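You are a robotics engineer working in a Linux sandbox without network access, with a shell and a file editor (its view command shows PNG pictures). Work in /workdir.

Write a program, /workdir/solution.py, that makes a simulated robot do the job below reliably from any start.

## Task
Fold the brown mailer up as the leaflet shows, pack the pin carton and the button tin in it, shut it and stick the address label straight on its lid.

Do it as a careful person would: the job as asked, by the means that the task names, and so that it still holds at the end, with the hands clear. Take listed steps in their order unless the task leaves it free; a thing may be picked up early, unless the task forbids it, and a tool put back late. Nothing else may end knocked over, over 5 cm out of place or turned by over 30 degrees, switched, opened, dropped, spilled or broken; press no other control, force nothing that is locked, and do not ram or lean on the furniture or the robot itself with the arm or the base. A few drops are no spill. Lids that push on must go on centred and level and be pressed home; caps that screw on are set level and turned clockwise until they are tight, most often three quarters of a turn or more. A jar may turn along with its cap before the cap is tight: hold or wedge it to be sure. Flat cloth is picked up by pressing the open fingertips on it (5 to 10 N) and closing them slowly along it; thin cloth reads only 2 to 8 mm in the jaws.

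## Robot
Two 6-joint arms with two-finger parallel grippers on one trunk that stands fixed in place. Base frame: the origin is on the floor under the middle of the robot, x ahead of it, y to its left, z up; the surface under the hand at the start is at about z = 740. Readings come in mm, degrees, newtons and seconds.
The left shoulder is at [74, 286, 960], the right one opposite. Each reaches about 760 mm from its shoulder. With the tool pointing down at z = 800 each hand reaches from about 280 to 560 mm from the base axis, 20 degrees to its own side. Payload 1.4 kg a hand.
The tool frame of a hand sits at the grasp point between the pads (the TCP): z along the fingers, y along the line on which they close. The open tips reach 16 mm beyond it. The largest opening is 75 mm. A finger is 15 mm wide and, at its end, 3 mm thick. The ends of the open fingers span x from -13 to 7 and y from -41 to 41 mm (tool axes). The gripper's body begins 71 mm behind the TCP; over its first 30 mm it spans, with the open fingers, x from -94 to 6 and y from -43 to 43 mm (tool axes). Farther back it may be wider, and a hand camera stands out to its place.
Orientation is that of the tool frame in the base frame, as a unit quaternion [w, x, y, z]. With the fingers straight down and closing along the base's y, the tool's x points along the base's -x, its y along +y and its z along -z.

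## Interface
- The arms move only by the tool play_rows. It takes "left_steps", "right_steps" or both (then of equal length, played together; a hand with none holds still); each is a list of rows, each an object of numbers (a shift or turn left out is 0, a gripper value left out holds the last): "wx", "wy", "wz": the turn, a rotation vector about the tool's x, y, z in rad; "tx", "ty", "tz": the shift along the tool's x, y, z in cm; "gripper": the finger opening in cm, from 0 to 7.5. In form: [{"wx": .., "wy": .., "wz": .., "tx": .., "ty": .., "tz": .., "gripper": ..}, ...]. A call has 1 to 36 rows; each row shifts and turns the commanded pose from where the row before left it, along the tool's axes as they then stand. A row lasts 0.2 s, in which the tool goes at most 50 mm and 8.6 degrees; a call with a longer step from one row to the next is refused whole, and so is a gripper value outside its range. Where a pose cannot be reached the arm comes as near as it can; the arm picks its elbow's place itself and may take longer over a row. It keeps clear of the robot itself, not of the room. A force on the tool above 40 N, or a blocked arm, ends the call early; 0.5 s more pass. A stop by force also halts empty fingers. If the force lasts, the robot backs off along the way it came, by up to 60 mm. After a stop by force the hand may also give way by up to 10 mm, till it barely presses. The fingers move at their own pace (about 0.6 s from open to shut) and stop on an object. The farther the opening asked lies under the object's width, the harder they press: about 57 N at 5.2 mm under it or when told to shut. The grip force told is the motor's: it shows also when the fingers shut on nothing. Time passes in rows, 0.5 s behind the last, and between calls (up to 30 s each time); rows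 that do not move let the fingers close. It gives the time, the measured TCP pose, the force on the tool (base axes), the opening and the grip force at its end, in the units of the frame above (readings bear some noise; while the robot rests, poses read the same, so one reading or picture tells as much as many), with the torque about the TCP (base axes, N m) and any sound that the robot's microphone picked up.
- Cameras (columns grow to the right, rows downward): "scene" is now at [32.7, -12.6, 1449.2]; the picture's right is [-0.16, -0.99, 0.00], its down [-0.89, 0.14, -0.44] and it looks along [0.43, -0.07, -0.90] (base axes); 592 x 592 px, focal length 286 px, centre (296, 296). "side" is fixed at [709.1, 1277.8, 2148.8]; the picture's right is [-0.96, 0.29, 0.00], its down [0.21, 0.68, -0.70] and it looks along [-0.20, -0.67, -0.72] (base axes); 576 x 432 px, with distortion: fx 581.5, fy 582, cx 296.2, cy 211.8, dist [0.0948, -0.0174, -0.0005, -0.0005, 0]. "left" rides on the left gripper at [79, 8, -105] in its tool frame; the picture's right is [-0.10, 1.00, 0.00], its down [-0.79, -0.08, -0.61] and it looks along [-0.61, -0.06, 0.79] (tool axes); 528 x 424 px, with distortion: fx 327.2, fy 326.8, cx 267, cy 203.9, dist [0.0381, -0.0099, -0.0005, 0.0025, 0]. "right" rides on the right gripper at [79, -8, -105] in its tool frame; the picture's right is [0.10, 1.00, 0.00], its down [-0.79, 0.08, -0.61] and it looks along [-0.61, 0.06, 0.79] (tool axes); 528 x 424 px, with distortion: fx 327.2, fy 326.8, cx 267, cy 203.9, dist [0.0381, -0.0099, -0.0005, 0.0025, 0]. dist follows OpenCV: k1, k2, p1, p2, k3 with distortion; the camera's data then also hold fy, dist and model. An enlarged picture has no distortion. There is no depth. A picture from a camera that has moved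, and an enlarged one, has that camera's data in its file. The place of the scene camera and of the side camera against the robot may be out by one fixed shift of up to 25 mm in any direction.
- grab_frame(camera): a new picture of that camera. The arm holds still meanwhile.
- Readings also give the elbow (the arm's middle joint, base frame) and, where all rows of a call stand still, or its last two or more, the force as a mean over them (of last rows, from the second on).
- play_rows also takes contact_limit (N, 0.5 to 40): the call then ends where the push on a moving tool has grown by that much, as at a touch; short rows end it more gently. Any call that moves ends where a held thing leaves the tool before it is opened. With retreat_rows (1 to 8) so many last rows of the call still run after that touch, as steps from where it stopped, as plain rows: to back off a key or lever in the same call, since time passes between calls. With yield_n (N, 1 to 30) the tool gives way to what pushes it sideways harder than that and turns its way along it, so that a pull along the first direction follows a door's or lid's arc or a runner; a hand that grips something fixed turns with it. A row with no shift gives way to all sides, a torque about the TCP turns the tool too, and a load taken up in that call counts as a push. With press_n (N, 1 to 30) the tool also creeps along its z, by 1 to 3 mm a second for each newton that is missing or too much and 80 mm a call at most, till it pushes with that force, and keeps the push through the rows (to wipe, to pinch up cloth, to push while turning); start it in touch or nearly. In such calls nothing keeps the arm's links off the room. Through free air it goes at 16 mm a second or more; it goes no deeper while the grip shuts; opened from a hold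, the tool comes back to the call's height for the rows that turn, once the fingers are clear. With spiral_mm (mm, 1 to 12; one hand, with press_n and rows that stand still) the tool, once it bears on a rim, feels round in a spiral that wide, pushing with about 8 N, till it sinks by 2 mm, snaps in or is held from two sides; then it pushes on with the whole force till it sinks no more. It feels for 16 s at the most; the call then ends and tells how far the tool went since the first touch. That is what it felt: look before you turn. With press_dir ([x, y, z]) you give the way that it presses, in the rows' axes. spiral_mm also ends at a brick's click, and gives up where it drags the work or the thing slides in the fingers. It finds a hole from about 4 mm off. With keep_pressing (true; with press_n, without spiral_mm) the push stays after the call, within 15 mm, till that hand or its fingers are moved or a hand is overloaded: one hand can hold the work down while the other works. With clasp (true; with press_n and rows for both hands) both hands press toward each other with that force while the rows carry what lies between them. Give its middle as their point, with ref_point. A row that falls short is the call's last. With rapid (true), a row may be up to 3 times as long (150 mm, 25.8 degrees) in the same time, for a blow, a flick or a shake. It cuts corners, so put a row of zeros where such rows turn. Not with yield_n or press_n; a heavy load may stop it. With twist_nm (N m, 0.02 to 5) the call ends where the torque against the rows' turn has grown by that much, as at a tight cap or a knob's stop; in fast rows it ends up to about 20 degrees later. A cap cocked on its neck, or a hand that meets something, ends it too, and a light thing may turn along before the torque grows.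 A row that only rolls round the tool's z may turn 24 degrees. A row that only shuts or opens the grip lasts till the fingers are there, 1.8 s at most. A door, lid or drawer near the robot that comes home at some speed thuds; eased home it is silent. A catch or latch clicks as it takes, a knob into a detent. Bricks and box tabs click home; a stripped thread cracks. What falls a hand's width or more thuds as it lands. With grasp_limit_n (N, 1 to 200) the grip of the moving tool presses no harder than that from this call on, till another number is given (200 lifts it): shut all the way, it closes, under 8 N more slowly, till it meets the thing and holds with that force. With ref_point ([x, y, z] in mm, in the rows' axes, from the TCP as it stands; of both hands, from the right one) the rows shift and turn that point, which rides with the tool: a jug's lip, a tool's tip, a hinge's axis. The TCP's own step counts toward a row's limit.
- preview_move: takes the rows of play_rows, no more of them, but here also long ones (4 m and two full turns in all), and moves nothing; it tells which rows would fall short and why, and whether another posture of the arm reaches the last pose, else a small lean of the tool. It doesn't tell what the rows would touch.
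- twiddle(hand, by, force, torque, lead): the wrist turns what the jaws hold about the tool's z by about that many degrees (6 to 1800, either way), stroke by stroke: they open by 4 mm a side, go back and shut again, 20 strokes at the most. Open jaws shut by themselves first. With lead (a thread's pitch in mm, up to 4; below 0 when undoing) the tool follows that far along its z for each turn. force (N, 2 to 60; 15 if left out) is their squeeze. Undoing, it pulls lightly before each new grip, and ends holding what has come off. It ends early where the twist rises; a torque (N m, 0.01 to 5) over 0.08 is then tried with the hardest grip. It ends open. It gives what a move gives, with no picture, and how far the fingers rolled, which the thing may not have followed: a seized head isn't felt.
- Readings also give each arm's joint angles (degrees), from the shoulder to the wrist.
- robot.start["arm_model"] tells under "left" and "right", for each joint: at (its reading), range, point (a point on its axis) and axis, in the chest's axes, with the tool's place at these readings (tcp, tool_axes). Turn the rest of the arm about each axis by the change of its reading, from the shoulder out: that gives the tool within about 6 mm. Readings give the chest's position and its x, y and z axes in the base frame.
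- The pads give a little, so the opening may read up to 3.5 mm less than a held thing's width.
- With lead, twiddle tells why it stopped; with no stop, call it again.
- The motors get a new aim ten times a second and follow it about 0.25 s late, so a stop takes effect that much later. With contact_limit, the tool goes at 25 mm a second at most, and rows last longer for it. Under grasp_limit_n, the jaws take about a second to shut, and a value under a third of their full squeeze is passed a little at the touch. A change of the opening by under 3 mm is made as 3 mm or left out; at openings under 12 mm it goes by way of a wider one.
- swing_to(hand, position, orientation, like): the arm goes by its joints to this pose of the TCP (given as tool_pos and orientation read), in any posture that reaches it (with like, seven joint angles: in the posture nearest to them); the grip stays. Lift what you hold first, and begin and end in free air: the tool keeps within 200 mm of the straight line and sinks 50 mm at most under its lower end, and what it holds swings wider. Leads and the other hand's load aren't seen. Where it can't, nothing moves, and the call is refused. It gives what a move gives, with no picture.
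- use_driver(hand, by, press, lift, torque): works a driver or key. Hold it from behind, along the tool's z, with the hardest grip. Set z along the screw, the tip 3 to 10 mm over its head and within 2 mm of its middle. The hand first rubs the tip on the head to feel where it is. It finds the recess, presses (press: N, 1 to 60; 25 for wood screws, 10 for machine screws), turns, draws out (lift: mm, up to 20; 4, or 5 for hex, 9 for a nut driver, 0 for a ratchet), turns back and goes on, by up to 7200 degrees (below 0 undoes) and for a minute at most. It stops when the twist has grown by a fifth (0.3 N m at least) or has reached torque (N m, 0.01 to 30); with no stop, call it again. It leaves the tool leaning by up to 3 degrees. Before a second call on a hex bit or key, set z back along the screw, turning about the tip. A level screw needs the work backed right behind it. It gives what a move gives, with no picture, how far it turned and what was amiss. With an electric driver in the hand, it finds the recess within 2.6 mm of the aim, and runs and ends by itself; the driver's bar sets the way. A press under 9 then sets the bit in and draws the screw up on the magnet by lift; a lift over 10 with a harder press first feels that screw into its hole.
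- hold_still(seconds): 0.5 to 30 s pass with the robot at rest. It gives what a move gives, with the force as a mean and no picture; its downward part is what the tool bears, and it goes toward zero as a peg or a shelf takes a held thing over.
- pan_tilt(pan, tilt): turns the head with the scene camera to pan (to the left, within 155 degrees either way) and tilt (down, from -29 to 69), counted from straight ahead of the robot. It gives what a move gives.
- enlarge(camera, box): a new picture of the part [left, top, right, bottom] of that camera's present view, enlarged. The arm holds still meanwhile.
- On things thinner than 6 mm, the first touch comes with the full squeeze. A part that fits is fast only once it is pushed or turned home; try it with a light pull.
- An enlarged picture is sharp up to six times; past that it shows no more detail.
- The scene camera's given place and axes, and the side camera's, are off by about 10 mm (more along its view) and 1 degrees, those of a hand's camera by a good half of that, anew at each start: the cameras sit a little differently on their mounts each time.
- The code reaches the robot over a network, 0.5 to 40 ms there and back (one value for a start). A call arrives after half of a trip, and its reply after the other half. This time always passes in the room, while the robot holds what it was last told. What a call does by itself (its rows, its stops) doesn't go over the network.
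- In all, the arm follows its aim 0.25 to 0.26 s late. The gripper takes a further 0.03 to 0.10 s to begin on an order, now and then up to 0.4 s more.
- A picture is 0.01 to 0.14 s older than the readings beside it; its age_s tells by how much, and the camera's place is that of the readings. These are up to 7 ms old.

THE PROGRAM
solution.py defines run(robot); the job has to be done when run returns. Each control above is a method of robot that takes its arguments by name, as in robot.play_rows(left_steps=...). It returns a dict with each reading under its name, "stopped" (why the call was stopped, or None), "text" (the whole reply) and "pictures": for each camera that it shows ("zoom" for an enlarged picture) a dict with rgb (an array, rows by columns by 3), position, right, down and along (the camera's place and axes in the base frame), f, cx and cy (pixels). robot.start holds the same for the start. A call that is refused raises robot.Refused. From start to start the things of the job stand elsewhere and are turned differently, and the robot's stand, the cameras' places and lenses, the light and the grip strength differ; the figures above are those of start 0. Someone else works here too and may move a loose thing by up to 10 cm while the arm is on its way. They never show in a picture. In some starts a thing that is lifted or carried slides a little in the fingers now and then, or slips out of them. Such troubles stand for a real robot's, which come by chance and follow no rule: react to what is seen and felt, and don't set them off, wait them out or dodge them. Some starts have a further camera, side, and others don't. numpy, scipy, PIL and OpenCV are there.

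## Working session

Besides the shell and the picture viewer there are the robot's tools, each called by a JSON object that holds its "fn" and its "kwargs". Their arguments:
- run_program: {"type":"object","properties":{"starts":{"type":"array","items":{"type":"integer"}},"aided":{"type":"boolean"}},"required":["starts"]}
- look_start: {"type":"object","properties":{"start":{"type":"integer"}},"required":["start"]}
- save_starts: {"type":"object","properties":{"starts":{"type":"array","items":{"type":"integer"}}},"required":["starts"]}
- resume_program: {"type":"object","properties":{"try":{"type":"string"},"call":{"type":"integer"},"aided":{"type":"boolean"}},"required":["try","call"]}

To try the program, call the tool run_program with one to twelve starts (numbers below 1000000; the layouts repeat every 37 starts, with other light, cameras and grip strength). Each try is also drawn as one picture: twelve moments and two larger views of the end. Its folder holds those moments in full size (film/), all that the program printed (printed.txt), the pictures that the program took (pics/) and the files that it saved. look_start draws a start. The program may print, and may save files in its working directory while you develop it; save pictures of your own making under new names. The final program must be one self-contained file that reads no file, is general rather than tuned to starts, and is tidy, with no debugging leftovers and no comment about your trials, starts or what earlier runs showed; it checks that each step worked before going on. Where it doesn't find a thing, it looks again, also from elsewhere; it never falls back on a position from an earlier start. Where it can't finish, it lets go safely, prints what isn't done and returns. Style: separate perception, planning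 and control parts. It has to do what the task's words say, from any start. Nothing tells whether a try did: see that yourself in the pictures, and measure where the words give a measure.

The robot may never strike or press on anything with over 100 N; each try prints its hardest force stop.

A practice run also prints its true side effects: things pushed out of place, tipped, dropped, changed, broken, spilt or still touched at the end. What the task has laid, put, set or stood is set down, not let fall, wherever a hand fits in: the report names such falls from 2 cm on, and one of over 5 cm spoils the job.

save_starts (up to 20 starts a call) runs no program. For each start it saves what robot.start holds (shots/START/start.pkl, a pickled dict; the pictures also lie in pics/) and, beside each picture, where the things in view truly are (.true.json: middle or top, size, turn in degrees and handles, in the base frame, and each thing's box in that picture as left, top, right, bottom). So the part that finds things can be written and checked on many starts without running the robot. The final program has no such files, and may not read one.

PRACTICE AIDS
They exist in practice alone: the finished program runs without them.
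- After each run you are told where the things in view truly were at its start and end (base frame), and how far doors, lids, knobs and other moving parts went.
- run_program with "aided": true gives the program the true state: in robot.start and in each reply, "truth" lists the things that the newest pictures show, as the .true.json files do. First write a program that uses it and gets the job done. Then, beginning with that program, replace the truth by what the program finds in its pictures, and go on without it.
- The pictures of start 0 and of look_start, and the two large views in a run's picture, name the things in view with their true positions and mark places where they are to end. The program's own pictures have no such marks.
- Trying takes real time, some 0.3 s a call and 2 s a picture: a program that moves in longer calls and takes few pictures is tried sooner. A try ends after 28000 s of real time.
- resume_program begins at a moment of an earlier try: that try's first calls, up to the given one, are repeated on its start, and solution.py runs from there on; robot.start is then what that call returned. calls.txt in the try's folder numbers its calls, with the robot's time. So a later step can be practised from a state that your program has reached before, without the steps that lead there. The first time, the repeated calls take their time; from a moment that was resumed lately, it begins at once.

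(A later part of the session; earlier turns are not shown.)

```bash
cd /workdir && tail -c +28900 src/e_strokes.py; cat src/b_model.py
```

```text
    work = [at(mailer, 60), at(mailer, 10)] + [at(shape) for shape in mailer.towards(shut, 3)]
        strokes.append(Stroke(work + [at(shut, force=-14 * EZ, wait=8)], [at(shut), at(shut, 70)], [0, -34, 0], ["lid"]))
    return roomy(strokes, mailer)


ITEM_PITCHES = (27, 31, 35)  # slants at which the hand fits between the mailer's front and its lid


def item_grip(pitch, heading=0):
    """Tool frame, against an item's middle, in which the fingers lie against its long sides."""
    return tool_at(np.array([-5 * cosd(heading), 0, -4.5]), attitude(heading, pitch), lowest_corner(pitch))


def item_load(name, grip):
    """The lower corners of a held item, against the tool."""
    return apply(inverse(grip), rectangle(*ITEMS[name]) - ITEM_HEIGHT / 2 * EZ)


def item_picks(mailer, item, pitch, squeeze):
    """Ways to pick an item up by its long sides."""
    strokes, T = [], inverse(mailer.base) @ item.T
    for heading in (0, 180):
        def at(up, opening, **options):
            return Step(frame(up * EZ) @ T @ item_grip(pitch, heading), opening, squeeze=squeeze, **options)
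        work = [at(60, 75), at(24, 75, exact=True), at(0, 75, pace=6, wait=0.2), at(0, 0, wait=1.6)]
        strokes.append(Stroke(work, [at(22, 0, pace=6)]))
    return strokes


def item_drops(mailer, name, grip, squeeze, x, floor=0):
    """Ways to set a held item down lengthwise in the mailer, on a floor of that height."""
    strokes, width = [], ITEMS[name][1]
    for yaw in (90, -90):
        def at(up, opening=0, aside=0, **options):
            spot = [x - aside * np.sign(x), 2.5 - max(0, up - 70) / 2, CARD / 2 + ITEM_HEIGHT / 2 + floor + up]
            return Step(frame(spot, turn(EZ, yaw)) @ grip, opening or width, squeeze=squeeze, **options)
        work = [at(95), at(66, exact=True), at(10, pace=8), at(-1, pace=3)]
        strokes.append(Stroke(work, [at(0, width + 7, 1, wait=0.6), at(24, width + 7, 1, pace=6), at(95, width + 7, 8)], [x, 0, 0],
                              side_panels("R" if x > 0 else "L")))
    return roomy(strokes, mailer)


def item_slides(mailer, item, shift):
    """Ways to slide an item over the table under two fingertips."""
    strokes, T = [], inverse(mailer.base)
    for heading, pitch in product(range(0, 360, 30), (7, 25, 42)):
        def at(share, up, press=0, pull=0, pace=8):
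            tip, force = lowest_corner(pitch), press * (pull * unit(shift) - EZ)
            pose = tool_at(item.T[:3, 3] + share * shift + (ITEM_HEIGHT / 2 + up) * EZ, attitude(heading, pitch), tip)
            return Step(T @ pose, 24, pace, force=T[:3, :3] @ force, foot=tip)
        work = [at(0, 50), at(0, 8)._replace(exact=True), at(0, 0, 4, pace=3), at(0, 0, 4, 0.5), at(1, 0, 4, 0.5), at(1, 0, 4)]
        strokes.append(Stroke(work, [at(1, 0), at(1, 50)]))
    return strokes


LABEL_FREE = 73  # how far the label stands out of the fingers
LABEL_GRIPS = list(product((0, -15, 15, -30, 30, -45, 45), (1, -1)))  # degrees off the label's length, and which finger is on top


def label_grip(along, up, dip, swing, flip):
    """Tool frame, against the flat label, that holds its near end dipping towards the far end."""
    return tool_at(np.array([18 * sind(swing), along, up]), turn(EX, -dip) @ turn(EZ, swing) @ np.c_[flip * EX, -flip * EZ, EY])


def peeled(length, dip, *grip):
    """Tool frame at which so much of the label is off what it sticks to."""
    return label_grip(LABEL[1] / 2 - LABEL_FREE + length * (1 - cosd(dip)), length * sind(dip), dip, *grip)


def label_picks(mailer, label, grip):
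    """Ways to lift the end of the label that stands out of its feeder, to shut on it, and to peel it off."""
    strokes, T = [], inverse(mailer.base) @ label
    for dip in (20, 32, 44, 54, 62):
        def at(length, opening, back=0, **options):
            return Step(T @ peeled(length, dip, *grip) @ frame(-back * EZ), opening, **options)
        work = [at(0, 30, 45), at(0, 30, 18, exact=True), at(0, 30, pace=5, exact=True),
                at(11, 26, pace=3), at(17, 12, pace=2, wait=0.4), at(17, 0, wait=1.2)]
        strokes.append(Stroke(work, [at(length, 0, pace=4) for length in (80, 110)], merit=-abs(dip - 35) / 2))
    return strokes


def label_seat(mailer):
    """Frame of the label on the lid, as on the leaflet."""
    return mailer.folded("lid") @ frame([20, 165.5, -CARD / 2], turn(EX, 180))


def label_lays(mailer, grip, merit):
    """Ways to roll the label onto the lid from its far end on."""
    strokes = []
    for dip in (24, 32, 40, 48, 56):
        def at(pose, opening=0, shift=(0, 0, 0), **options):
            return Step(label_seat(mailer) @ frame(shift) @ pose @ frame(-grip[1] * opening / 2 * EY), opening, **options)
        first = label_grip(LABEL[1] / 2 - LABEL_FREE * cosd(dip + 6), LABEL_FREE * sind(dip + 6), dip, *grip)
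        work = [at(first, shift=40 * EZ), at(first, shift=7 * EZ, exact=True), at(first, pace=2)]
        work += [at(peeled(length, dip, *grip), pace=4) for length in (60, 35, 14)]
        leave = [at(peeled(14, dip, *grip), 14, (0, -back, up), pace=pace, wait=wait)
                 for back, up, pace, wait in ((0, 0, 2, 0.8), (24, 0, 2, 0), (50, 30, 8, 0))]
        strokes.append(Stroke(work, leave, (), ["lid"], merit - dip / 2 - abs(grip[0]) / 2))
    return strokes


def squaring(mailer, label):
    """The move that brings the far edge of a label that is held over the lid level, and square above its place."""
    seat, end = mailer.base @ label_seat(mailer), LABEL[1] / 2 * EY
    shift = (apply(seat, end) - apply(label, end)) * [1, 1, 0]
    return twist_about(apply(label, end), np.r_[np.cross(label[:3, 0], seat[:3, 0]), shift])


def label_dabs(mailer, spots):
    """Ways to press the label on at some spots, one after the other."""
    strokes = []
    for heading, pitch in product(range(0, 360, 20), (15, 30, 45)):
        def at(spot, up, **options):
            pose = tool_at(apply(label_seat(mailer), [*spot, up]), attitude(heading, pitch), lowest_corner(pitch))
            return Step(pose, 0, 6, **options)
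        work = [at(spots[0], 50)]
        for spot in spots:
            work += [at(spot, 8), at(spot, 0), at(spot, 0, force=-7 * EZ, wait=0.2), at(spot, 0), at(spot, 8)]
        strokes.append(Stroke(work[:-2], work[-2:] + [at(spots[-1], 50)], (), ["lid"]))
    return strokes


# =========================================================================== the things of the job

TABLE = 740.0
TABLE_FRICTION = 0.62
CARD = 2.8
CREASE_SPRING = 0.0115  # N mm for each degree and each mm of a crease's length
ITEM_HEIGHT = 17.0
ITEMS = {"pin carton": (90, 52), "button tin": (80, 50)}
LABEL = (60, 85)
FEEDER_HEIGHT = 75.0


def mirrored(half):
    return half + [(-x, y) for x, y in reversed(half)]


def blank_panels():
    """The flat blank, x to its right and y to its back: name -> (parent, point on the crease, outward, outline)."""
    panels = {
        "base": (None, (0, 0), (0, 1), mirrored([(93.3, -54), (93.3, 54)])),
        "front": ("base", (0, -54), (0, -1),
                  mirrored([(3, -101), (8, -104), (11, -111.6), (89.9, -111.6), (89.9, -54)])),
        "back": ("base", (0, 54), (0, 1), mirrored([(89.9, 54), (89.9, 112)])),
        "lid": ("back", (0, 112), (0, 1), mirrored([(82.3, 112), (82.3, 216.6)])),
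        "tuck": ("lid", (0, 216.6), (0, 1),
                 mirrored([(77.5, 216.6), (77.5, 247), (75.7, 256), (70.5, 263.5), (63, 267.5), (55, 268.7)])),
    }
    ear = [(89.9, 57.6), (137, 57.6), (140.3, 61), (140.3, 95), (115, 108.7), (89.9, 110.2)]
    for letter, s in (("R", 1), ("L", -1)):
        sided = {
            "outer": ("base", (93.3, 0), [(93.3, -55.6), (151.2, -55.6), (151.2, 55.6), (93.3, 55.6)]),
            "top": ("outer" + letter, (151.2, 0), [(151.2, -51.5), (158.1, -51.3), (158.1, 51.3), (151.2, 51.5)]),
            "inner": ("top" + letter, (158.1, 0), [(158.1, -51.3), (215.2, -49), (215.2, 49), (158.1, 51.3)]),
            "back_ear": ("back", (89.9, 83), ear),
            "front_ear": ("front", (89.9, -83), [(x, -y) for x, y in reversed(ear)]),
            "wing": ("lid", (82.3, 164), [(82.3, 115.5), (92, 117.1), (100, 121.1), (108, 127.3), (118, 138.6),
                                          (131.4, 158), (131.4, 193.3), (82.3, 210.6)]),
        }
        for name, (parent, (x, y), outline) in sided.items():
            panels[name + letter] = (parent, (s * x, y), (s, 0), [(s * a, b) for a, b in outline][::s])
    return {name: (parent, np.r_[point, 0.0], np.r_[outward, 0.0], np.c_[outline, np.zeros(len(outline))])
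            for name, (parent, point, outward, outline) in panels.items()}


PANELS = blank_panels()
HULLS = {name: outline[cv2.convexHull(outline[:, :2].astype(np.float32), returnPoints=False).ravel()]
         for name, (_, _, _, outline) in PANELS.items()}
BOUNDS = np.stack([np.pad(bounds(hull), ((12 - len(hull), 0), (0, 0)), "edge") for hull in HULLS.values()], 1)


def among(names):
    """For each panel, whether it is one of the names."""
    return np.array([name in names for name in PANELS])


def hanging_on(name):
    """A panel and all that turn with it."""
    return [name] + [each for child in PANELS if PANELS[child][0] == name for each in hanging_on(child)]


def crease_length(name):
    _, _, outward, outline = PANELS[name]
    return np.ptp(outline @ np.cross(outward, EZ))


def side_panels(letter):
    return [name + letter for name in ("outer", "top", "inner", "front_ear", "back_ear")]


def side_at_home(letter):
    """The folds that a side fixes once its tabs are in their slots."""
    return dict(zip(side_panels(letter), (90, 82, 98, 90, 90)), front=90, back=90)


class Mailer:
    """Where the mailer lies (x, y, yaw) and how far each crease is folded (degrees).

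    Beside the creases, heel is how far the base is tipped to its right, and rear how far to its back.
    """

    def __init__(self, place, **folds):
        self.place = np.array(place, float)
        self.folds = {**dict.fromkeys([*PANELS, "heel", "rear"], 0.0), **folds}
        self.base = level_frame(self.place, TABLE + CARD / 2)
        self.known = {"base": about(93.3 * np.sign(self["heel"]) * EX, EY, self["heel"]) @ about(54 * EY, -EX, self["rear"])}

    def __getitem__(self, name):
        return self.folds[name]

    def but(self, place=None, **folds):
        return Mailer(self.place if place is None else place, **{**self.folds, **folds})

    def towards(self, other, count):
        """Shapes that lead in equal steps to another one."""
        return [self.but(**{name: self[name] + (other[name] - self[name]) * (i + 1) / count for name in self.folds})
                for i in range(count)]

    def offset(self, other):
        """How far at most the base's corners lie from those of another mailer."""
        return norm(apply(self.base, HULLS["base"]) - apply(other.base, HULLS["base"])).max()

    def slope(self, name):
        """Degrees between a panel and the table."""
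        return np.degrees(np.arccos(np.clip(self.folded(name)[2, 2], -1, 1)))

    def folded(self, name):
        """Frame that takes a panel's points from the flat blank to where they are against the base."""
        if name not in self.known:
            parent, point, outward, _ = PANELS[name]
            self.known[name] = self.folded(parent) @ about(point, [outward[1], -outward[0], 0], self[name])
        return self.known[name]

    def crease(self, name):
        """Frame on a panel's crease, against the base: x along it, y where the panel lies unfolded, z inward."""
        parent, point, outward, _ = PANELS[name]
        return self.folded(parent) @ frame(point, np.c_[[outward[1], -outward[0], 0], outward, EZ])

    @cached_property
    def frames(self):
        return np.array([self.folded(name) for name in PANELS])

    @cached_property
    def planes(self):
        return np.einsum("kpi,pij->kpj", BOUNDS, np.linalg.inv(self.frames))

    @cached_property
    def own_corners(self):
        return np.vstack([apply(self.folded(name), hull) for name, hull in HULLS.items()])

    @property
    def corners(self):
        return apply(self.base, self.own_corners)

    @cached_property
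    def flat(self):
        """For each panel, whether it lies on the table."""
        return np.array([abs(hull @ T[2, :3] + T[2, 3]).max() < 8 for T, hull in zip(self.frames, HULLS.values())])

    def distances(self, points):
        """For each panel, how far points that are given against the base lie from it."""
        return outside(self.planes, CARD, points)

    def distance(self, points):
        return self.distances(apply(inverse(self.base), points)).min(0)

    def side_is_home(self, letter):
        return self["outer" + letter] > 80 and self["top" + letter] + self["inner" + letter] > 168

    def holds(self, item):
        corners = apply(inverse(self.base) @ item.T, item.outline)
        return (np.abs(corners) < [90, 58, 45]).all()


class World:
    """What is known of the table and of the things on it."""

    def __init__(self):
        self.mailer = self.label = None
        self.things = {"leaflet": Prism(frame([800, 0, 890]), rectangle(340, 900), 300)}
        self.edge = np.array([1, 0, -330.0])

    def on_table(self, points):
        """How far points lie behind the table's near edge."""
        return points[..., :2] @ self.edge[:2] + self.edge[2]
```

```bash
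cd /workdir && cat src/g_hands.py; diff old/src_c14/e_strokes.py src/e_strokes.py | grep '^<' | head -120
```

```text
# =========================================================================== control: working with the hands

class Hands:
    """Carries plans out."""

    def __init__(self, motion, eyes, planner):
        self.motion, self.eyes, self.planner = motion, eyes, planner
        self.world, self.arms, self.busy = planner.world, planner.arms, planner.busy

    def way_to(self, arm, goal, opening, load=None):
        """Rows that lead through free air to the joint readings goal; the other arm is parked if it bars the way."""
        try:
            return np.vstack([arm.aim, self.planner.path(arm, goal, opening, load)])
        except Trouble:
            other = self.planner.other(arm)
            if other in self.busy:
                raise
            self.motion.glide(other, self.planner.path(other, self.planner.parked(other), other.opening), other.opening)
            return np.vstack([arm.aim, self.planner.path(arm, goal, opening, load)])

    def travel(self, arm, goal, opening=75):
        """Take an arm through free air to the joint readings goal."""
        for _ in range(2):
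            if np.abs(goal - arm.aim).max() < 1e-3:
                return
            narrow = min(opening, arm.opening)
            rows = self.way_to(arm, goal, narrow)
            if self.motion.glide(arm, np.vstack([rows[1:], goal]), [narrow] * (len(rows) - 1) + [opening]):
                return self.motion.trim(arm, 0.7)
            self.motion.glide(arm, rows[norm(rows - arm.q).argmin()::-1][:4], narrow)
        raise Trouble(f"the {arm.hand} arm is blocked")

    def carry(self, arm, pose, load):
        """Take a hand and the points of its load to a pose; False if the robot stopped on the way."""
        self.busy.add(arm)
        return self.motion.glide(arm, self.way_to(arm, arm.reach(pose)[0], arm.opening, load)[1:], 0, carrying=True)

    def park(self, arm):
        self.travel(arm, self.planner.parked(arm))

    def make_way(self, arm, poses):
        """Park the other arm if it stands where an arm is to go."""
        other = self.planner.other(arm)
        if other not in self.busy and apart(arm.balls(arm.reach(poses)[0], 75), other.standing).min() < 50:
            self.park(other)

    def go(self, arm, goal):
        self.make_way(arm, arm.pose_at(goal))
        self.travel(arm, goal)

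    def back_off(self, arm):
        """Let go, and draw the fingers out the way they point."""
        opening = min(75, arm.opening + 16) if arm.opening > 1.2 else 0
        self.busy.discard(arm)
        for _ in range(3):
            out = frame(15 * EZ) @ arm.aimed @ frame(-65 * EZ)
            self.motion.play({arm: [(arm.aim, opening)] * 3})
            if self.motion.glide(arm, arm.reach(between(arm.aimed, out, 12, 6))[0], opening):
                return

    def let_go(self):
        for arm in sorted(self.busy, key=lambda arm: -arm.pose[2, 3]):
            self.back_off(arm)

    def work(self, arm, steps, move=np.eye(4)):
        """Follow steps that are given against the mailer's base, displaced by a move, and back off if that fails."""
        done = self.motion.follow(arm, steps, move @ self.world.mailer.base)
        if not done:
            self.back_off(arm)
        return done

    def mailer_stays(self, arm):
        """Glance at the mailer before a hand touches it; False if it has been moved by more than a stroke can allow for."""
        before = self.world.mailer
        views = [self.eyes.view("scene", widened(before.corners, 110)), self.eyes.view(arm.hand)]
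        self.world.mailer = displaced(views, before)
        return self.world.mailer.offset(before) < 18

    def begin(self, arm, stroke, check=None):
        """Bring a hand to a stroke's first step and, if check agrees there, do its work; if False, the hand is clear."""
        try:
            self.travel(arm, arm.reach(self.world.mailer.base @ stroke.poses[0])[0], stroke.openings[0])
        except Trouble:
            return False
        if check and not check(arm):
            return False
        self.busy.add(arm)
        return self.work(arm, stroke.work[1:])

    def finish(self, arm, stroke, move=np.eye(4)):
        done = self.work(arm, stroke.leave, move)
        self.busy.discard(arm)
        return done

    def perform(self, plan, check=None):
        """Do a stroke, with the other hand holding the mailer or out of the way; False if it was broken off.

        check tells a hand that has come near whether its goal is still in place, if that is not the mailer.
        """
        world, before, (arm, stroke, helper, hold) = self.world, self.world.mailer, plan
        check = check or self.mailer_stays

        def expect(step):
            folds = step.shape.folds if step.shape else {}
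            world.mailer = world.mailer.but(**{name: angle for name, angle in folds.items() if angle != before[name]})

        self.make_way(helper or arm, before.base @ (hold or stroke).poses)
        if hold:
            if not self.begin(helper, hold, check):
                return False
            expect(hold.work[-1])
        pressed = hold and len(hold.footing)
        done = self.begin(arm, stroke, None if pressed else check) and self.finish(arm, stroke)
        if done:
            expect(stroke.leave[-1])
        if hold:
            self.make_way(helper, before.base @ hold.poses)
            self.finish(helper, hold)
            expect(hold.leave[-1])
        world.mailer = world.mailer.but(heel=0)
        return done

    def drag(self, strokes):
        """Slide the mailer under the fingertips of both hands."""
        self.make_way(self.arms[0], self.world.mailer.base @ strokes[self.arms[0]].poses[:3])
        pressing = list(takewhile(lambda arm: self.begin(arm, strokes[arm], self.mailer_stays), self.arms))
        base = self.world.mailer.base

        def catching_up(arm):
            last, rest = strokes[arm].leave[-4:-2]
            lag = (apply(last.pose, TIP) - apply(inverse(base) @ arm.pose, TIP)) * [1, 1, 0]
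            return [last._replace(pose=frame(unit(lag) * min(norm(lag), 30)) @ last.pose), rest]
        done = (len(pressing) == 2 and self.motion.follow_together({arm: strokes[arm].leave[:-3] for arm in pressing}, base)
                and self.motion.follow_together({arm: catching_up(arm) for arm in pressing}, base))
        for arm in pressing:
            if done:
                self.work(arm, strokes[arm].leave[-2:])
            else:
                self.back_off(arm)
        self.busy.clear()
        return done


# =========================================================================== control: looking about

class Lookout:
    """Brings the cameras to where they see something, and keeps the world up to date."""

    def __init__(self, hands):
        self.eyes, self.hands, self.planner, self.world, self.arms = hands.eyes, hands, hands.planner, hands.world, hands.arms
        self.seen = None  # the mailer at the last look

    def watch(self, aside=0):
        """Put both hands where their cameras overlook the mailer."""
        goals = {arm: self.planner.vantage(arm, aside) for arm in self.arms}
        for arm in sorted(goals, key=lambda arm: -apart(arm.balls(goals[arm], 75), self.planner.other(arm).standing)[0]):
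            self.hands.go(arm, goals[arm])

    def overviews(self):
        """Views of the table, first from the fixed cameras and then from the hands as they go over it."""
        for camera in self.eyes.fixed:
            yield self.eyes.view(camera, rectangle(700, 1400) + [500, 0, TABLE])
        for (x, y), arm in product(((430, 330), (430, 80), (300, 480), (560, 400)), self.arms):
            self.hands.go(arm, self.planner.looks_down(arm, np.array([x, y * arm.side, TABLE]), (400, 460))[0])
            yield self.eyes.view(arm.hand)

    def find_blank(self):
        found = []
        for view in self.overviews():
            found.append(locate([view], Mailer([410, 40, 0]), 270, 180))
            mailer, share = max(found, key=lambda each: each[1])
            if share > (0.6 if len(found) < 5 else 0.35):
                return mailer
        raise Trouble("the mailer is not to be seen")

    def sight_blank(self, camera, within):
        """A camera's frame against the flat mailer, with its covariance."""
        mailer = self.world.mailer
        view = self.eyes.view(camera, widened(mailer.corners, within) if camera in self.eyes.fixed else None)
        view.T = mailer.base @ inverse(locate([view], mailer, within, 0)[0].base) @ view.T
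        spread = camera_by_blank(view, mailer)
        return inverse(mailer.base) @ view.T, spread

    def blank_in_scene(self):
        """The flat mailer as the scene camera sees it."""
        view = self.eyes.view("scene", widened(self.world.mailer.corners, 130))
        return locate([view], self.world.mailer, 130, 0)[0]

    def calibrate(self):
        """Measure the errors of the arms and of the cameras, with the flat mailer as the target, which has to lie still."""
        world = self.world
        for _ in range(3):
            self.watch()
            world.mailer = self.find_blank()
            self.hands.park(self.arms[1])
            before = self.blank_in_scene()
            self.measure_arms()
            if self.blank_in_scene().offset(before) < 12:
                break
        for name in self.eyes.fixed:
            self.eyes.fixed[name] = world.mailer.base @ self.sight_blank(name, 60)[0]
        self.seen = world.mailer

    def measure_arms(self):
        world, sightings = self.world, []
        for arm in self.arms:
            for count, q in enumerate(self.planner.round_trip(arm, apply(world.mailer.base, 50 * EY), 12)):
                self.hands.travel(arm, q)
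                camera, spread = self.sight_blank(arm.hand, 90 if count < 4 else 45)
                if spread is not None:
                    sightings.append(Sighting(arm, arm.q, arm.way, camera, spread))
                    if count in (0, 3):
                        world.mailer = calibrate(self.arms, sightings, world.mailer)
            self.hands.park(arm)
        world.mailer = calibrate(self.arms, sightings, world.mailer)

    def survey(self):
        """Find the table's edge and all that stands on it."""
        views = list(islice(self.overviews(), len(self.eyes.fixed) + 2))
        self.world.edge = find_table_edge(views)
        self.world.things["leaflet"] = find_leaflet(views) or self.world.things["leaflet"]
        self.find_label()
        for name in ITEMS:
            self.find_item(name)

    def spot(self, view, name, near, within):
        view.hide(self.world.things["leaflet"])
        return find_thing(view, name, near, within)

    def find(self, name, z, last, tolerance):
        """Frame of a thing, which is looked for from close by: where it was last seen, then wherever it seems to be."""
        def guesses():
            if last is not None:
                yield np.r_[last[:2, 3], z]
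            for view in self.overviews():
                T, error = self.spot(view, name, [420, 0, z], 680)
                if error < 18:
                    yield T[:3, 3]

        for near in guesses():
            arm = min(self.arms, key=lambda arm: norm(arm.shoulder - near))
            for q in self.planner.looks_down(arm, near, (240, 290)):
                self.hands.go(arm, q)
                view = self.eyes.view(arm.hand, widened(near[None], 130))
                T, error = self.spot(view, name, near, 150)
                if error < tolerance:
                    fitted, share = fit_thing([view], name, T, [0, 0, 3, 5, 5, 0])
                    if share > 0.6:
                        return fitted if name in ITEMS else T
        raise Trouble(f"the {name} is not to be seen")

    def find_item(self, name):
        world, last = self.world, self.world.things.get(name)
        packed = last is not None and world.mailer.holds(last)
        T = self.find(name, TABLE + ITEM_HEIGHT / 2 + CARD * packed, last and last.T, 16)
        world.things[name] = Prism(T, rectangle(*ITEMS[name]), ITEM_HEIGHT)

    def find_label(self):
        world = self.world
        world.label = self.find("label", TABLE + FEEDER_HEIGHT, world.label, 5)
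        world.things["feeder"] = Prism(world.label @ frame([0, 28, -FEEDER_HEIGHT / 2]), rectangle(120, 143), FEEDER_HEIGHT)

    def still_at(self, arm, name, T):
        """Whether a hand that has come near a thing sees it where it was."""
        seen, share = fit_thing([self.eyes.view(arm.hand, widened(T[None, :3, 3], 110))], name, T, [0, 0, 8, 15, 15, 0])
        far, angle = gap(T, seen)
        return share > 0.6 and far < (9 if name in ITEMS else 16) and angle < 9

    def grip_on(self, arm, name, grip):
        """The tool's frame against the item that it holds, which may have slid between the fingers."""
        view, T = self.eyes.view(arm.hand), arm.pose @ inverse(grip)
        away = np.sign((T - view.T)[:3, 3] @ T[:3, 0])  # the far half of its top mirrors the room
        view.hide(Prism(T @ frame(40 * away * EX), rectangle(90, 70), ITEM_HEIGHT))
        seen, share = fit_thing([view], name, T, [0, 1.5, 0, 8, 1, 2])
        return inverse(seen) @ arm.pose if share > 0.6 else grip

    def label_in(self, arm, grip):
        """Frame of the label that a hand holds over the mailer, or None if it is not there."""
        world, T = self.world, arm.pose @ inverse(peeled(0, 0, *grip))
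        points = widened(np.vstack([world.mailer.corners, T[:3, 3]]), 40)
        views = [self.eyes.view(camera, points) for camera in self.eyes.lenses if camera != arm.hand]
        box = fit_shape(views, world.mailer, {}, (4, 3, 2))
        T, share = fit_thing(views, "label", T, [6, 3, 6, 8, 8, 5])
        return world.mailer.base @ inverse(box.base) @ T if share > 0.6 else None

    def label_on_lid(self):
        """Frame of the label against its place on the lid, or None if it is not seen there."""
        seat = self.world.mailer.base @ label_seat(self.world.mailer)
        views = [self.eyes.view(camera, widened(seat[None, :3, 3], 110)) for camera in self.eyes.lenses]
        T, share = fit_thing(views, "label", seat, [0, 0, 8, 15, 15, 2])
        return inverse(seat) @ T if share > 0.6 and gap(seat, T)[0] < 60 else None

    def look(self):
        """See where the mailer is and how it is folded; if it is not made out, look again from elsewhere."""
        world, around, best = self.world, 60, (0.6, None)
        for aside in (0, 20, -25, 35, 0):
            self.watch(aside)
            views = [self.eyes.view(camera, widened(world.mailer.corners, around)) for camera in self.eyes.lenses]
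            mailer, share = track(views, self.seen, world.mailer)
            if share > 0.75 and mailer.offset(world.mailer) < 70 and around == 60:
                best = share, mailer
                break
            if share > 0.6:
                best, world.mailer, around = max(best, (share, mailer), key=lambda each: each[0]), world.mailer.but(mailer.place), 60
            else:
                world.mailer, around = locate(views, world.mailer, 240, 180)[0], 220 if around == 60 else 60
        if best[1] is None:
            raise Trouble("the mailer cannot be made out")
        self.seen = world.mailer = best[1]
<             def at(z, back=0):
<                 return tool_at(np.array([x, y, z]) - back * R[:, 2], R, tip)
<             above, on = Step(at(25, 50), 0, 25), Step(at(1), 0, 5)
<             strokes.append(Stroke([above, Step(at(14), 0, 20), on, on._replace(force=-force * EZ, foot=tip)],
<                                   [on, Step(at(12), 0, 8), above], [x, y, 0], (), -np.hypot(x, y) / 3))
<         start = np.array([110 * np.sign(end), 108] if name == "back" else [end, 47])
<         depths = [sunk(tool_at(spot, each), shape, hanging_on(name), normal)
<                   for spot, each, shape, normal in zip(spots, R, shapes, normals)]
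< def sunk(pose, mailer, names, normal):
<     """How far the shut fingers at a pose have to be drawn back against the normal to lie outside some panels."""
<     return np.max((balls - mailer.frames[panels, None, :3, 3]) @ normal + radii + CARD / 2, where=under, initial=0)
<             off += CARD / 2 + np.abs(facing[i]) @ [6.5, 3, 0]
<             return Step(pose, 0, force=forces[i], shape=shapes[i], **options)
< def astride_lid(shape, side, pitch, spot, opening, back=0, **options):
<     """A step in which the fingers lie astride the lid's side; spot is between their tips, against the right wing's crease."""
<     R = turn(EX, -90) @ attitude(90 + 90 * side, pitch)
<     point = (np.array(spot) + 82.3 * EX) * [side, 1, 1] - back * R[:, 2]
<     return Step(shape.folded("lid") @ tool_at(point, R, TIP - 5 * EX), opening, shape=shape, **options)
< 
< 
<     """Ways to lay a wing flat on the lid: one fingertip leads it round, the other stays behind the lid, and they shut."""
<     over, flat, kept = (mailer.but(**{name: angle}) for angle in (120, 171, 103))
<     for pitch, y in product((58, 64, 70, 76), (149, 157)):
<             return astride_lid(shape, side, pitch, (x, y + 18 * early, (z - behind) / 2), z + behind, back, **options)
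<         work = [at(mailer, 18, 60), at(mailer, 18, exact=True), at(mailer, pace=5)]
<         work += [at(shape, pace=5, force=shape.folded(name)[:3, 2] * np.interp(shape[name], [50, 120, 140], [4.2, 1.8, 0]))
<                  for shape in mailer.towards(over, 6) + over.towards(flat, 2)]
<         strokes.append(Stroke(work, leave, (), [name, "lid"]))
<     return roomy(strokes, mailer, 1)
< 
< 
< def lid_grips(mailer, letter):
<     """Ways to hold the upright lid, and by it the mailer, at one side; if the wing is in the way, ways to hold a wall."""
<     name, side, strokes = "wing" + letter, 1 if letter == "R" else -1, []
<     if mailer[name] > 45:
<         return wall_holds(mailer, mailer)
<     ahead = 49 * sind(max(0, mailer[name]))
<     for pitch, y in product((50, 58, 66), (150, 165)):
<         def at(opening, back=0, **options):
<             share = min(opening, 1)
<             return astride_lid(mailer, side, pitch, (-20, y, share * ahead / 2), opening + share * ahead, back, **options)
<         strokes.append(Stroke([at(36, 95), at(36, exact=True), at(0, wait=0.4)], [at(30, wait=0.4), at(30, 95)], (), [name, "lid"]))
<     """Ways to push the tuck flap over while the other hand keeps the lid upright."""
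<     return strokes, lid_grips(mailer, "L") + lid_grips(mailer, "R")
<     for heading, pitch in product((0, 180), (10, 25, 40, 50)):
<         def lowering(lid, off=0, up=0, **options):
<             shape = mailer.but(lid=lid)
<             spot = apply(shape.folded("lid"), [0, 199, -CARD / 2]) + off * EY + up * EZ
<             return step(shape, spot, -1, 75, pace=8, **options)
<             shape, roll = mailer.but(lid=lid, tuck=tuck), np.interp(lid, [40, 60], [0, 8])
<             force = shape.folded("tuck")[:3, 2] * (tuck - mailer["tuck"]) / 20
<             return step(shape, spot, 1, min(75, (radius * sind(tuck) + CARD) / cosd(lid - roll)), roll, 4, force=force, **options)
<         work = [lowering(lid, 6, 60), lowering(lid, 6, exact=True)] + [lowering(angle) for angle in np.linspace(lid, 52, 4)]
<         work += [guiding(54, angle, 41) for angle in np.linspace(tuck, 104, 4)]
<         work += [guiding(55, 112, 37, wait=0.6), guiding(63, 112, 30), guiding(73, 110, 21, wait=0.6)]
<         on = step(mailer.but(lid=91, tuck=88), np.array([0, -24, 58]), -1, 50, 15, 6)
<         work += [on, on._replace(force=-10 * EZ, wait=4)]
<         leave = [on, on._replace(opening=75, wait=0.4), on._replace(opening=75, pose=frame(70 * EZ) @ on.pose)]
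<         strokes.append(Stroke(work, leave, [0, -30, 0], ["lid", "tuck"]))
<             return Step(frame(up * EZ) @ T @ item_grip(pitch, heading), opening, **options)
<         work = [at(60, 75), at(24, 75, exact=True), at(0, 75, pace=6), at(0, 0, squeeze=squeeze, wait=1.6)]
<         strokes.append(Stroke(work, [at(22, 0, squeeze=squeeze, pace=6)]))
<     """Ways to take the label by the end that stands out of its feeder, and to peel it off."""
<         work = [at(0, 30, 45), at(0, 30, 18, exact=True), at(0, 30, pace=5, exact=True), at(0, 0, wait=1.2)]
< def label_lays(mailer, grip):
<     for dip in (24, 32, 40):
<         strokes.append(Stroke(work, leave, (), ["lid"], -dip / 2 - abs(grip[0]) / 2))
```

```bash
cd /workdir && cat dev/lib.py dev/off.py dev/ed.py mk.sh exp/s1.py; ls dev exp old
```

```text
import sys,pickle,re,glob,json,time
for _f in sorted(glob.glob('/workdir/src/*.py')): exec(compile(open(_f).read(),_f,'exec'))
np.set_printoptions(suppress=True,linewidth=200,precision=1,legacy="1.25")
def layout(i):
    o={}
    for f in glob.glob(f'/workdir/shots/{i}/pics/*.true.json'):
        d=json.load(open(f)); d=d if isinstance(d,list) else d.get('things',d)
        for t in d: o[t['name']]=t
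    return o
def shot(i): return pickle.load(open(f'/workdir/shots/{i}/start.pkl','rb'))
def offline(i,edge=300,leaf=760):
    st=shot(i);tr=layout(i);W=World()
    for n in ('pin carton','button tin'):
        if n in tr: t=tr[n]; W.things[n]=Prism(level_frame([*t['centre'][:2],t['yaw']],748.5),rectangle(*t['size'][:2]),17)
    if 'address label' in tr: t=tr['address label']; W.things['feeder']=Prism(level_frame([*t['centre'][:2],t['yaw']],777.5)@frame([0,28,0]),rectangle(120,143),75)
    W.things['leaflet']=Prism(frame([leaf+30,30,880]),rectangle(60,420),280)
    W.edge=np.array([1,0,-float(edge)]); b=tr['brown mailer']; W.mailer=Mailer([*b['centre'][:2],b['yaw']])
    return W,Planner(W,[Arm(st,h) for h in HANDS])
def settle_plan(W,P,ways,say=True):
    for k in range(8):
        t=time.time();s,h=ways(W.mailer);p=P.here(s,h)
        if p:
            if say: print(' ok',p.arm.hand,p.stroke.poses[0][:3,2],p.stroke.poses[0][:3,3],W.mailer.place,'hold' if p.hold else '',p.hold.poses[2][:3,3] if p.hold else '',round(time.time()-t,1))
            return p
        p,pl=P.shift(s,h)
        if say: print('   drag',p.arm.hand,pl,'lift' if (pl==W.mailer.place).all() else 'press' if p.stroke.work[-1].force is not None else 'grip',round(time.time()-t,1))
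        W.mailer=(p.stroke.leave[-1].shape or W.mailer).but(pl)
    raise Trouble('drags')
def selfcheck(st,m):
    out=[]
    for s,p in zip(st.steps,Arm.hand_balls(st.poses,st.openings)):
        R=Arm.RADII[:len(p)]; sh=s.shape or m
        d=sh.distances(p)-R; d[among(st.touches)|sh.flat,:34]=999; a,b=np.unravel_index(d.argmin(),d.shape)
        out.append(f"{d.min():.0f}:{list(PANELS)[a]}/{b}")
    return ' '.join(out)
def reachmap(P,S,arm=1,rs=range(300,640,40),step=15):
    a=P.arms[arm]; print('yaw-bearing ',' '.join(f'{y:4d}' for y in range(-180,180,step)))
    for r in rs:
        b=-30*a.side; pl=np.array([[a.shoulder[0]+r*cosd(b),a.shoulder[1]+r*sind(b),y+b] for y in range(-180,180,step)])
        sl=np.max([P.slack(a,st,level_frame(pl,741.4)) for st in S],0); print(f'{r:11d} ',' '.join(f'{s:4.0f}' if s>2.5 else '   .' for s in sl))
def load_ck(run,n):
    import io,zlib,base64
    class U(pickle.Unpickler):
        def persistent_load(s,k): return globals().get(k)
    g={}; exec(open(f'/workdir/runs/{run}/ck{n}.txt').read(),g)
    return U(io.BytesIO(zlib.decompress(base64.b64decode(g['STATE'])))).load()[0]
def placemap(P,S,H=None,xs=(380,440,500,560),ys=(-80,0,80),step=20,margin=0):
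    th=P.world.things; P.world.things={}; e=P.world.edge; P.world.edge=np.array([1,0,-320.])
    print('     yaw ',' '.join(f'{y:4d}' for y in range(-180,180,step)))
    for x in xs:
        for y in ys:
            out=[]
            for yaw in range(-180,180,step):
                p=P.choose(S,H,level_frame([[x,y,yaw]],741.4),margin)[1]
                out.append('   '+(p.arm.hand[0] if p else '.'))
            print(f'{x:4d} {y:4d}',' '.join(out))
    P.world.things=th; P.world.edge=e
def chk(P,S,H=None): p=P.here(S,H); print(len(S),H and len(H),P.here(S) is not None,p and (p.arm.hand,p.stroke.poses[2][:3,2]),p and p.hold and p.hold.poses[2][:3,2:].T.ravel()); return p
def pairs(P,S,H):
    b=P.world.mailer.base
    def fit(X): return [(a,s,P.try_stroke(a,s,b,0)) for a in P.arms for s in X if P.slack(a,s,b[None])[0]>2.5 and P.try_stroke(a,s,b,0) is not None]
    out=[]
    for (a,s,B),(h,t,O) in product(fit(S),fit(H)):
        if a is not h:
            D=norm(B[:,:,None]-O[len(t.work)-1])-Arm.RADII[:,None]-Arm.RADII
            out.append((D.min().round(),np.unravel_index(D.argmin(),D.shape),a.hand,s.poses[2][:3,2],t.poses[2][:3,2:].T.ravel()))
    for o in sorted(out,key=lambda o:-o[0])[:4]: print(o)
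def pm(P,S,H=None,xs=(400,440,480),ys=(-60,0,60),tag=''):
    W=P.world; print(tag,len(S),H and len(H)); th,e=W.things,W.edge; W.things=World().things; W.things['leaflet']=W.things['leaflet'].at(frame([1300,0,890])); W.edge=np.array([1,0,-320.])
    for x in xs:
        print(x,' | '.join(''.join((lambda p:(p.arm.hand[0] if p else '.'))(P.choose(S,H,level_frame([[x,y,yaw]],741.4),4)[1]).translate(str.maketrans('lr.','LR_') if yaw==-90 else {}) for yaw in range(-170,0,10)) for y in ys))
    W.things,W.edge=th,e
def load_views(path):
    d=pickle.load(open(path if path[0]=='/' else f'/workdir/runs/{path}.pkl','rb')); V=[]
    for e in d['views']:
        v=View({**e['p'],'rgb':cv2.imdecode(e['png'],1)},e['T'],[np.pad(b,((0,60-len(b)),(0,0)),'edge') for b in e['balls']],e['balance']); v.tag=e['tag']; V.append(v)
    return V,d
def draw(v,m=None,w=None,text='',polys=()):
    im=np.clip(v.colours*1.2,0,255).astype('u1')[...,::-1].copy(); im[v.free==0,0]=160; k=(w or im.shape[1])/im.shape[1]; im=cv2.resize(im,None,fx=k,fy=k,interpolation=cv2.INTER_AREA if k<1 else cv2.INTER_CUBIC)
    if m is not None:
        E=visible_edges(v,panel_frames(m))
        for p_,b in zip(E.pixels,E.bare): cv2.circle(im,tuple((((p_+.5)*k-.5)*8).astype(int)),6,(0,0,255) if b else (255,255,0),-1,cv2.LINE_AA,3)
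    for P in polys: cv2.polylines(im,[(((v.project(P)+.5)*k-.5)*8).astype('i4')],True,(0,255,255),1,cv2.LINE_AA,3)
    cv2.putText(im,text or getattr(v,'tag',''),(3,14),0,.5,(0,255,255),1); return im
def sheet(ims,cols,out='/tmp/m.png'):
    H=max(i.shape[0] for i in ims); W=max(i.shape[1] for i in ims); M=np.zeros((-(-len(ims)//cols)*H,cols*W,3),'u1')
    for k,i in enumerate(ims): M[k//cols*H:,k%cols*W:][:i.shape[0],:i.shape[1]]=i
    cv2.imwrite(out,M)
def offline(i):
    st=shot(i);tr=layout(i);W=World(); A=[Arm(st,h) for h in HANDS]; V=[]; b=tr['brown mailer']; W.mailer=m=Mailer([*b['centre'][:2],b['yaw']])
    for c,p in st['pictures'].items():
        if c in HANDS: continue
        v=View(p,camera_frame(p),[a.balls(a.q,75)[0] for a in A])
        for a in A: v.cover(np.linspace(*linkage(a.q,a.side)[1][1:3],5),np.full(5,75.)); v.cover(a.balls(a.q,75)[0,52:57],np.full(5,70.))
        m2,sh=locate([v],m,60,0); v.T=m.base@inverse(m2.base)@v.T; V.append(v)
    W.edge=find_table_edge(V[:1]); W.things['leaflet']=find_leaflet(V)
    for n in ('pin carton','button tin'):
        if n in tr: t=tr[n]; W.things[n]=Prism(level_frame([*t['centre'][:2],t['yaw']],748.5),rectangle(*t['size'][:2]),17)
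    if 'address label' in tr: t=tr['address label']; W.label=level_frame([*t['centre'][:2],t['yaw']],815); W.things['feeder']=Prism(W.label@frame([0,28,-37.5]),rectangle(120,143),75)
    return W,Planner(W,A)
def topview(W,ms=(),text=''):
    im=np.zeros((200,300,3),'u1'); f=lambda P:(np.c_[(675-P[:,1])/4.5,(930-P[:,0])/4.5]*8).astype('i4')
    im[:int((930+W.edge[2])/4.5)]=(40,70,40)
    for n,s in W.things.items():
        if s: cv2.fillPoly(im,[f(apply(s.T,s.outline-(110*EZ if n=='leaflet' else 0)))],(200,200,200),8,3)
    for m,c in zip(ms,[(60,120,190),(0,255,255),(255,255,0),(255,0,255)]*9):
        for n in PANELS: cv2.polylines(im,[f(apply(m.base@m.folded(n),HULLS[n]))],True,c,1,8,3)
    cv2.putText(im,text,(3,14),0,.5,(0,255,255),1); return im
class Log:
    def __init__(s,run):
        s.dir=glob.glob(f'/workdir/runs/{run}*')[0]; s.__dict__.update(pickle.load(open(s.dir+'/log.pkl','rb'))); s.files=sorted(glob.glob(s.dir+'/pics/*zoom.png'),key=lambda f:int(f.split('/')[-1].split('_')[0]))
    def view(s,i):
        e=s.views[i]; v=View({**e['p'],'rgb':cv2.imread(f"{s.dir}/v{e['k']}.jpg")[...,::-1]},e['T'],[np.pad(b,((0,60-len(b)),(0,0)),'edge') for b in e['balls']],e['balance']); v.tag=str(i); return v
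    def m(s,k,w='true'): p,f=s.looks[k][w]; return Mailer(p,**f)
exec(open('/workdir/dev/lib.py').read())
class Fake:
    def __init__(s,st): s.start=st
class FM(Motion):
    rows=0
    def play(s,tracks,carrying=False,**o):
        for a,t in tracks.items():
            a.aim=np.array(t[-1][0]); a.q=a.aim.copy()
            if t[-1][1] is not None: a.opening=s.asked[a.hand]=t[-1][1]
            if o.get('grasp_limit_n') in (6,12) and a.opening==0: a.opening=51
        s.rows+=len(t)+3; return True
Lookout.look=lambda s,*a,**k:s.watch()
def _fi(s,n): s.hands.go(s.arms[0],s.planner.looks_down(s.arms[0],s.world.things[n].T[:3,3],(240,290))[0])
def _fl(s): s.hands.go(s.arms[1],s.planner.looks_down(s.arms[1],s.world.label[:3,3],(240,290))[0])
Lookout.find_item,Lookout.find_label=_fi,_fl
Hands.mailer_stays=lambda s,a:True
Lookout.still_at=lambda s,*a:True
Lookout.grip_on=lambda s,a,n,g:g
def _li(s,a,g): s.on=True; return a.pose@inverse(peeled(0,0,*g))
Lookout.label_in=_li
Lookout.label_on_lid=lambda s:np.eye(4) if getattr(s,'on',0) else None
OUT=[]; _pf=Hands.perform
def perform(s,plan,*a,**k):
    r=_pf(s,plan,*a,**k); OUT.append(plan.arm.hand[0]); m=s.world.mailer
    if plan.hold and 'front' in plan.hold.touches: s.world.mailer=m.but(front=min(m['front'],90))
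    return r
Hands.perform=perform
class Off(Job):
    def __init__(s,i):
        Job.__init__(s,Fake(shot(i))); s.motion.__class__=FM; s.world.__dict__.update(offline(i)[0].__dict__); OUT.clear(); s.out=OUT
        for a in s.arms: s.hands.park(a)
    def slide(s,r):
        Job.slide(s,r); p=s.mailer.place; s.out.append(f'({p[0]:.0f},{p[1]:.0f},{wrap(p[2]):.0f})')
def go(i):
    j=Off(i); t=time.process_time()
    try:
        for n,f in (('',j.lay_out),('W',j.raise_walls),('E',j.turn_ears),('B',lambda:setattr(j.world,'mailer',j.mailer.but(back=92))),('S',lambda:[j.close_side(c) for c in 'LR']),('P',lambda:[j.pack('button tin',34,12),j.pack('pin carton',-32,6)]),
                ('Wi',lambda:[j.fold_wings(),j.fold_tuck()]),('T',j.shut_lid),('L',j.stick_label)):
            j.out.append(' '+n+':'); f()
    except Exception as e:
        j.out.append(' FAIL '+repr(e)); pickle.dump((j.mailer.place,j.mailer.folds,[a.aim for a in j.arms]),open(f'/tmp/fail{i}.pkl','wb'))
        if not isinstance(e,Trouble): import traceback; traceback.print_exc()
    print(i,''.join(j.out),f'sim {j.motion.rows*.2:.0f} cpu {time.process_time()-t:.0f}',flush=True)
if __name__=='__main__':
    from multiprocessing import Pool
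    Pool(2).map(go,[int(a) for a in sys.argv[1:]] or range(37),1)
def edit(p,*pairs):
    import glob
    p=p if '/' in p else glob.glob('/workdir/src/'+p+'*')[0]
    s=open(p).read()
    for x in pairs:
        if len(x)==2:
            assert x[0] in s,(p,x[0]); s=s.replace(*x)
        else:
            a=s.index(x[0]); b=s.index(x[1],a) if x[1] else len(s); s=s[:a]+x[2]+s[b:]
    open(p,'w').write(s)
#!/bin/bash
# mk.sh exp/file [run call]...
cd /workdir; f=$1; shift; { cat src/*.py dev/h.py
while [ $# -gt 0 ]; do cat runs/$1/ck$2.txt; echo "STATES[$(awk -v n=$2 '$1==n{print $2}' runs/$1/calls.txt)]=STATE"; shift 2; done; cat $f; } > solution.py; python3 -m py_compile solution.py
QUIET=True
def main(j,spy): whole(j,spy)
dev:
ed.py
flat.py
h.py
lib.py
lk.py
maps.py
mont.py
off.py
sec.py
tr.sh
trk.py

exp:
b1.py
l2.py
p1.py
p2.py
s0.py
s1.py
t1.py
t10.py
t11.py
t2.py
t3.py
t4.py
t5.py
t6.py
t7.py
t8.py
t9.py
w1.py

old:
exp
src
src_c10
src_c11
src_c12
src_c13
src_c14
src_c15
src_c4
src_c5
src_c6
src_c7
src_c8
src_c9
src_pressn
```

```bash
cd /workdir && sed -n 1,150p src/c_see.py; grep -n "class Eyes" -A60 src/f_control.py
```

```text
# =========================================================================== perception: pictures

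# Tints, as log(red / green) and log(blue / green), once a camera's colours are balanced on the table.
TABLE_TINT = np.array([-0.11, -0.29])


def tint_of(colours):
    logs = np.log(colours + 4)
    return logs[..., ::2] - logs[..., 1:2]


def soft_step(values, low, high):
    return np.clip((values - low) / (high - low), 0, 1)


def table_grid(xs, ys, z=TABLE):
    return np.stack(np.meshgrid(xs, ys, z, indexing="ij"), -1)[:, :, 0].astype(float)


class View:
    """A picture without distortion, the frame of its camera, and where the robot is not in the way."""

    def __init__(self, picture, T, robot_balls=(), balance=None):
        self.T, self.f, self.middle = T, picture["f"], np.array([picture["cx"], picture["cy"]]) - 0.5
        self.colours = cv2.GaussianBlur(picture["rgb"].astype(np.float32), (0, 0), 0.8)
        self.free = np.ones(self.colours.shape[:2], np.uint8)
        for balls, part in product(robot_balls, Arm.PARTS):
            self.cover(balls[part], 1.15 * Arm.RADII[part] + 1.5)
        self.balance = self.table_balance() if balance is None else balance
        self.colours *= self.balance
        self.tint = tint_of(self.colours)

    def cover(self, centres, radii):
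        ahead = self.depth(centres) > radii + 12
        rim = turn(EZ, np.arange(0, 360, 30))[..., 0] @ self.T[:3, :3].T
        if ahead.any():
            pixels = self.project(centres[ahead, None] + radii[ahead, None, None] * rim).reshape(-1, 2)
            cv2.fillConvexPoly(self.free, cv2.convexHull(np.clip(pixels, -9000, 9000).astype(np.int32)), 0)

    def hide(self, solid):
        """Leave out of account what a solid covers."""
        rim = np.vstack([solid.outline, along_outline(solid.outline, 40)[0]])
        corners = apply(solid.T, np.vstack([rim + share * solid.thickness * EZ for share in np.linspace(-0.5, 0.5, 5)]))
        self.cover(corners, np.full(len(corners), 3))

    def table_balance(self):
        """Factors that give the table, as the commonest greenish colour, its usual tint and brightness."""
        grid = table_grid(np.arange(330, 700, 4), np.arange(-560, 560, 4))
        colours = self.at(self.colours, grid)[self.at(self.free, grid) > 0]
        tints = tint_of(colours)
        near = norm(tints - TABLE_TINT) < 0.2
        if near.sum() < 300:
            raise Trouble("the table is not to be seen")
        for _ in range(3):
            near = norm(tints - np.median(tints[near], 0)) < 0.07
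        return 110 * np.exp([TABLE_TINT[0], 0, TABLE_TINT[1]]) / np.median(colours[near], 0)

    def depth(self, points):
        return (points - self.T[:3, 3]) @ self.T[:3, 2]

    def project(self, points):
        local = (points - self.T[:3, 3]) @ self.T[:3, :3]
        return local[..., :2] / np.maximum(local[..., 2:], 1) * self.f + self.middle

    def rays(self, pixels):
        return (pixels - self.middle) / self.f @ self.T[:3, :2].T + self.T[:3, 2]

    def pick(self, image, pixels):
        """Values of an image at the nearest pixels; zero outside it and where the robot is."""
        rows, columns = self.free.shape
        u, v = np.moveaxis(np.rint(pixels).astype(int), -1, 0)
        inside = (u >= 0) & (u < columns) & (v >= 0) & (v < rows)
        u, v = u * inside, v * inside
        return (image[v, u].T * (inside * self.free[v, u]).T).T

    def at(self, image, points):
        return self.pick(image, self.project(points))

    @cached_property
    def card(self):
        """From 0 to 1, how much each pixel looks like card."""
        red, blue = np.moveaxis(self.tint, -1, 0)
        return soft_step(red - blue, 0.33, 0.44) * soft_step(red, 0.07, 0.14)

    @cached_property
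    def table(self):
        return soft_step(norm(self.tint - TABLE_TINT), 0.16, 0.08)

    @cached_property
    def brown(self):
        """How much of the card's colour there is in each pixel: none in the table, in grey and in the card's cut edges."""
        return self.colours @ np.float32([1, -0.6, -0.4])

    @cached_property
    def evidence(self):
        """At half size, from 0 to 1: the card's outline facing in each of 16 directions, then lines on the card in each of 8."""
        def slopes(image):
            return cv2.resize(np.dstack(np.gradient(image)[::-1]), None, fx=0.5, fy=0.5, interpolation=cv2.INTER_AREA)
        rims, lines = slopes(cv2.GaussianBlur(self.card, (0, 0), 1.3)), slopes(np.log(self.colours[..., :2].mean(2) + 12))
        lines -= cv2.medianBlur(np.dstack([lines, lines]), 5)[..., :2]
        lines *= cv2.resize(cv2.dilate(self.card, np.ones((7, 7))), lines.shape[1::-1])[..., None]
        ways = turn(EZ, np.arange(16) * 22.5)[:, :2, :2].astype(np.float32)
        layers = [soft_step(-rims @ way[:, 0] - 1.5 * abs(rims @ way[:, 1]), 0.015, 0.08) for way in ways]
        layers += [soft_step(abs(lines @ way[:, 0]) - 1.5 * abs(lines @ way[:, 1]), 0.006, 0.025) for way in ways[:8]]
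        return cv2.GaussianBlur(cv2.dilate(np.dstack(layers), np.ones((3, 3))), (0, 0), 0.8)


# =========================================================================== perception: the mailer

class Blank:
    """Points along the panels' edges and on their faces, and a chart of the panels with a cell for each mm."""

    CORNER = np.array([-220, -120])

    def __init__(self):
        self.chart = np.full((400, 440), -1, np.int8)
        rims = []
        for index, (_, _, _, outline) in enumerate(PANELS.values()):
            cv2.fillPoly(self.chart, [np.rint(outline[:, :2] - self.CORNER).astype(np.int32)], index)
            points, normals = along_outline(outline, 6, 2)
            rims.append(np.c_[points, normals, np.full(len(points), index)])
        rims = np.vstack(rims)
        rims = rims[(abs(rims[:, 0]) < 214) | (abs(abs(rims[:, 1]) - 29) > 12)]  # the tabs are left out
        self.points, self.normals, self.panel = rims[:, :3], rims[:, 3:6], rims[:, 6].astype(int)
        rows, columns = np.nonzero(self.chart[::12, ::12] >= 0)
        self.faces = np.c_[12 * np.c_[columns, rows] + self.CORNER, 0 * rows]
        self.face_panel = self.chart[12 * rows, 12 * columns]
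        self.hanging = np.array([[each in hanging_on(name) for name in PANELS] for each in PANELS])

    def hits(self, frames, eye, rays):
        """For each panel and ray, at what depth they meet; infinite where they do not."""
        local = frames[:, :3, :3].transpose(0, 2, 1)
        eyes, rays = local @ (eye - frames[:, :3, 3])[..., None], local @ rays.T
        depth = -eyes[:, 2] / (rays[:, 2] + 1e-9)
        x, y = (np.clip(eyes[:, i] + depth * rays[:, i] - self.CORNER[i] + 0.5, 0, size - 1).astype(int)
                for i, size in enumerate(self.chart.shape[::-1]))
        return np.where(self.chart[y, x] == np.arange(len(frames))[:, None], depth, np.inf)


BLANK = Blank()
Edges = namedtuple("Edges", "panel points pixels outward length bare")
Edges.__doc__ = """Points on the edges that a view should show; bare ones have no card behind them."""


def panel_frames(mailer):
    return mailer.base @ mailer.frames


157:class Eyes:
158-    """Takes views, and keeps what has been learnt about the cameras."""
159-
160-    def __init__(self, robot, arms):
161-        self.robot, self.arms = robot, {arm.hand: arm for arm in arms}
162-        pictures = robot.start["pictures"]
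163-        self.lenses = {name: (each["f"], [each["cx"], each["cy"]], each["rgb"].shape[1::-1]) for name, each in pictures.items()}
164-        self.fixed = {name: camera_frame(each) for name, each in pictures.items() if name not in HANDS}
165-        self.balances = {}
166-
167-    def view(self, camera, points=None):
168-        """What a camera sees, enlarged to some points if they are given."""
169-        arm, (f, middle, size) = self.arms.get(camera), self.lenses[camera]
170-        T, low, high = arm.camera_at(arm.q, arm.way) if arm else self.fixed[camera], np.zeros(2), np.array(size)
171-        if points is not None:
172-            local = apply(inverse(T), points)
173-            pixels = local[:, :2] / np.maximum(local[:, 2:], 1) * f + middle
174-            low = np.clip(pixels.min(0), 0, high - 60)
175-            high = np.clip(pixels.max(0), low + 60, high)
176-        picture = self.robot.enlarge(camera=camera, box=[int(each) for each in (*low, *high)])["pictures"]["zoom"]
177-        balls = [each.balls(each.q + each.strain(each.q), each.opening)[0] for each in self.arms.values()]
178-        view = View(picture, T, balls, self.balances.get(camera))
179-        self.balances[camera] = view.balance
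180-        return view
```

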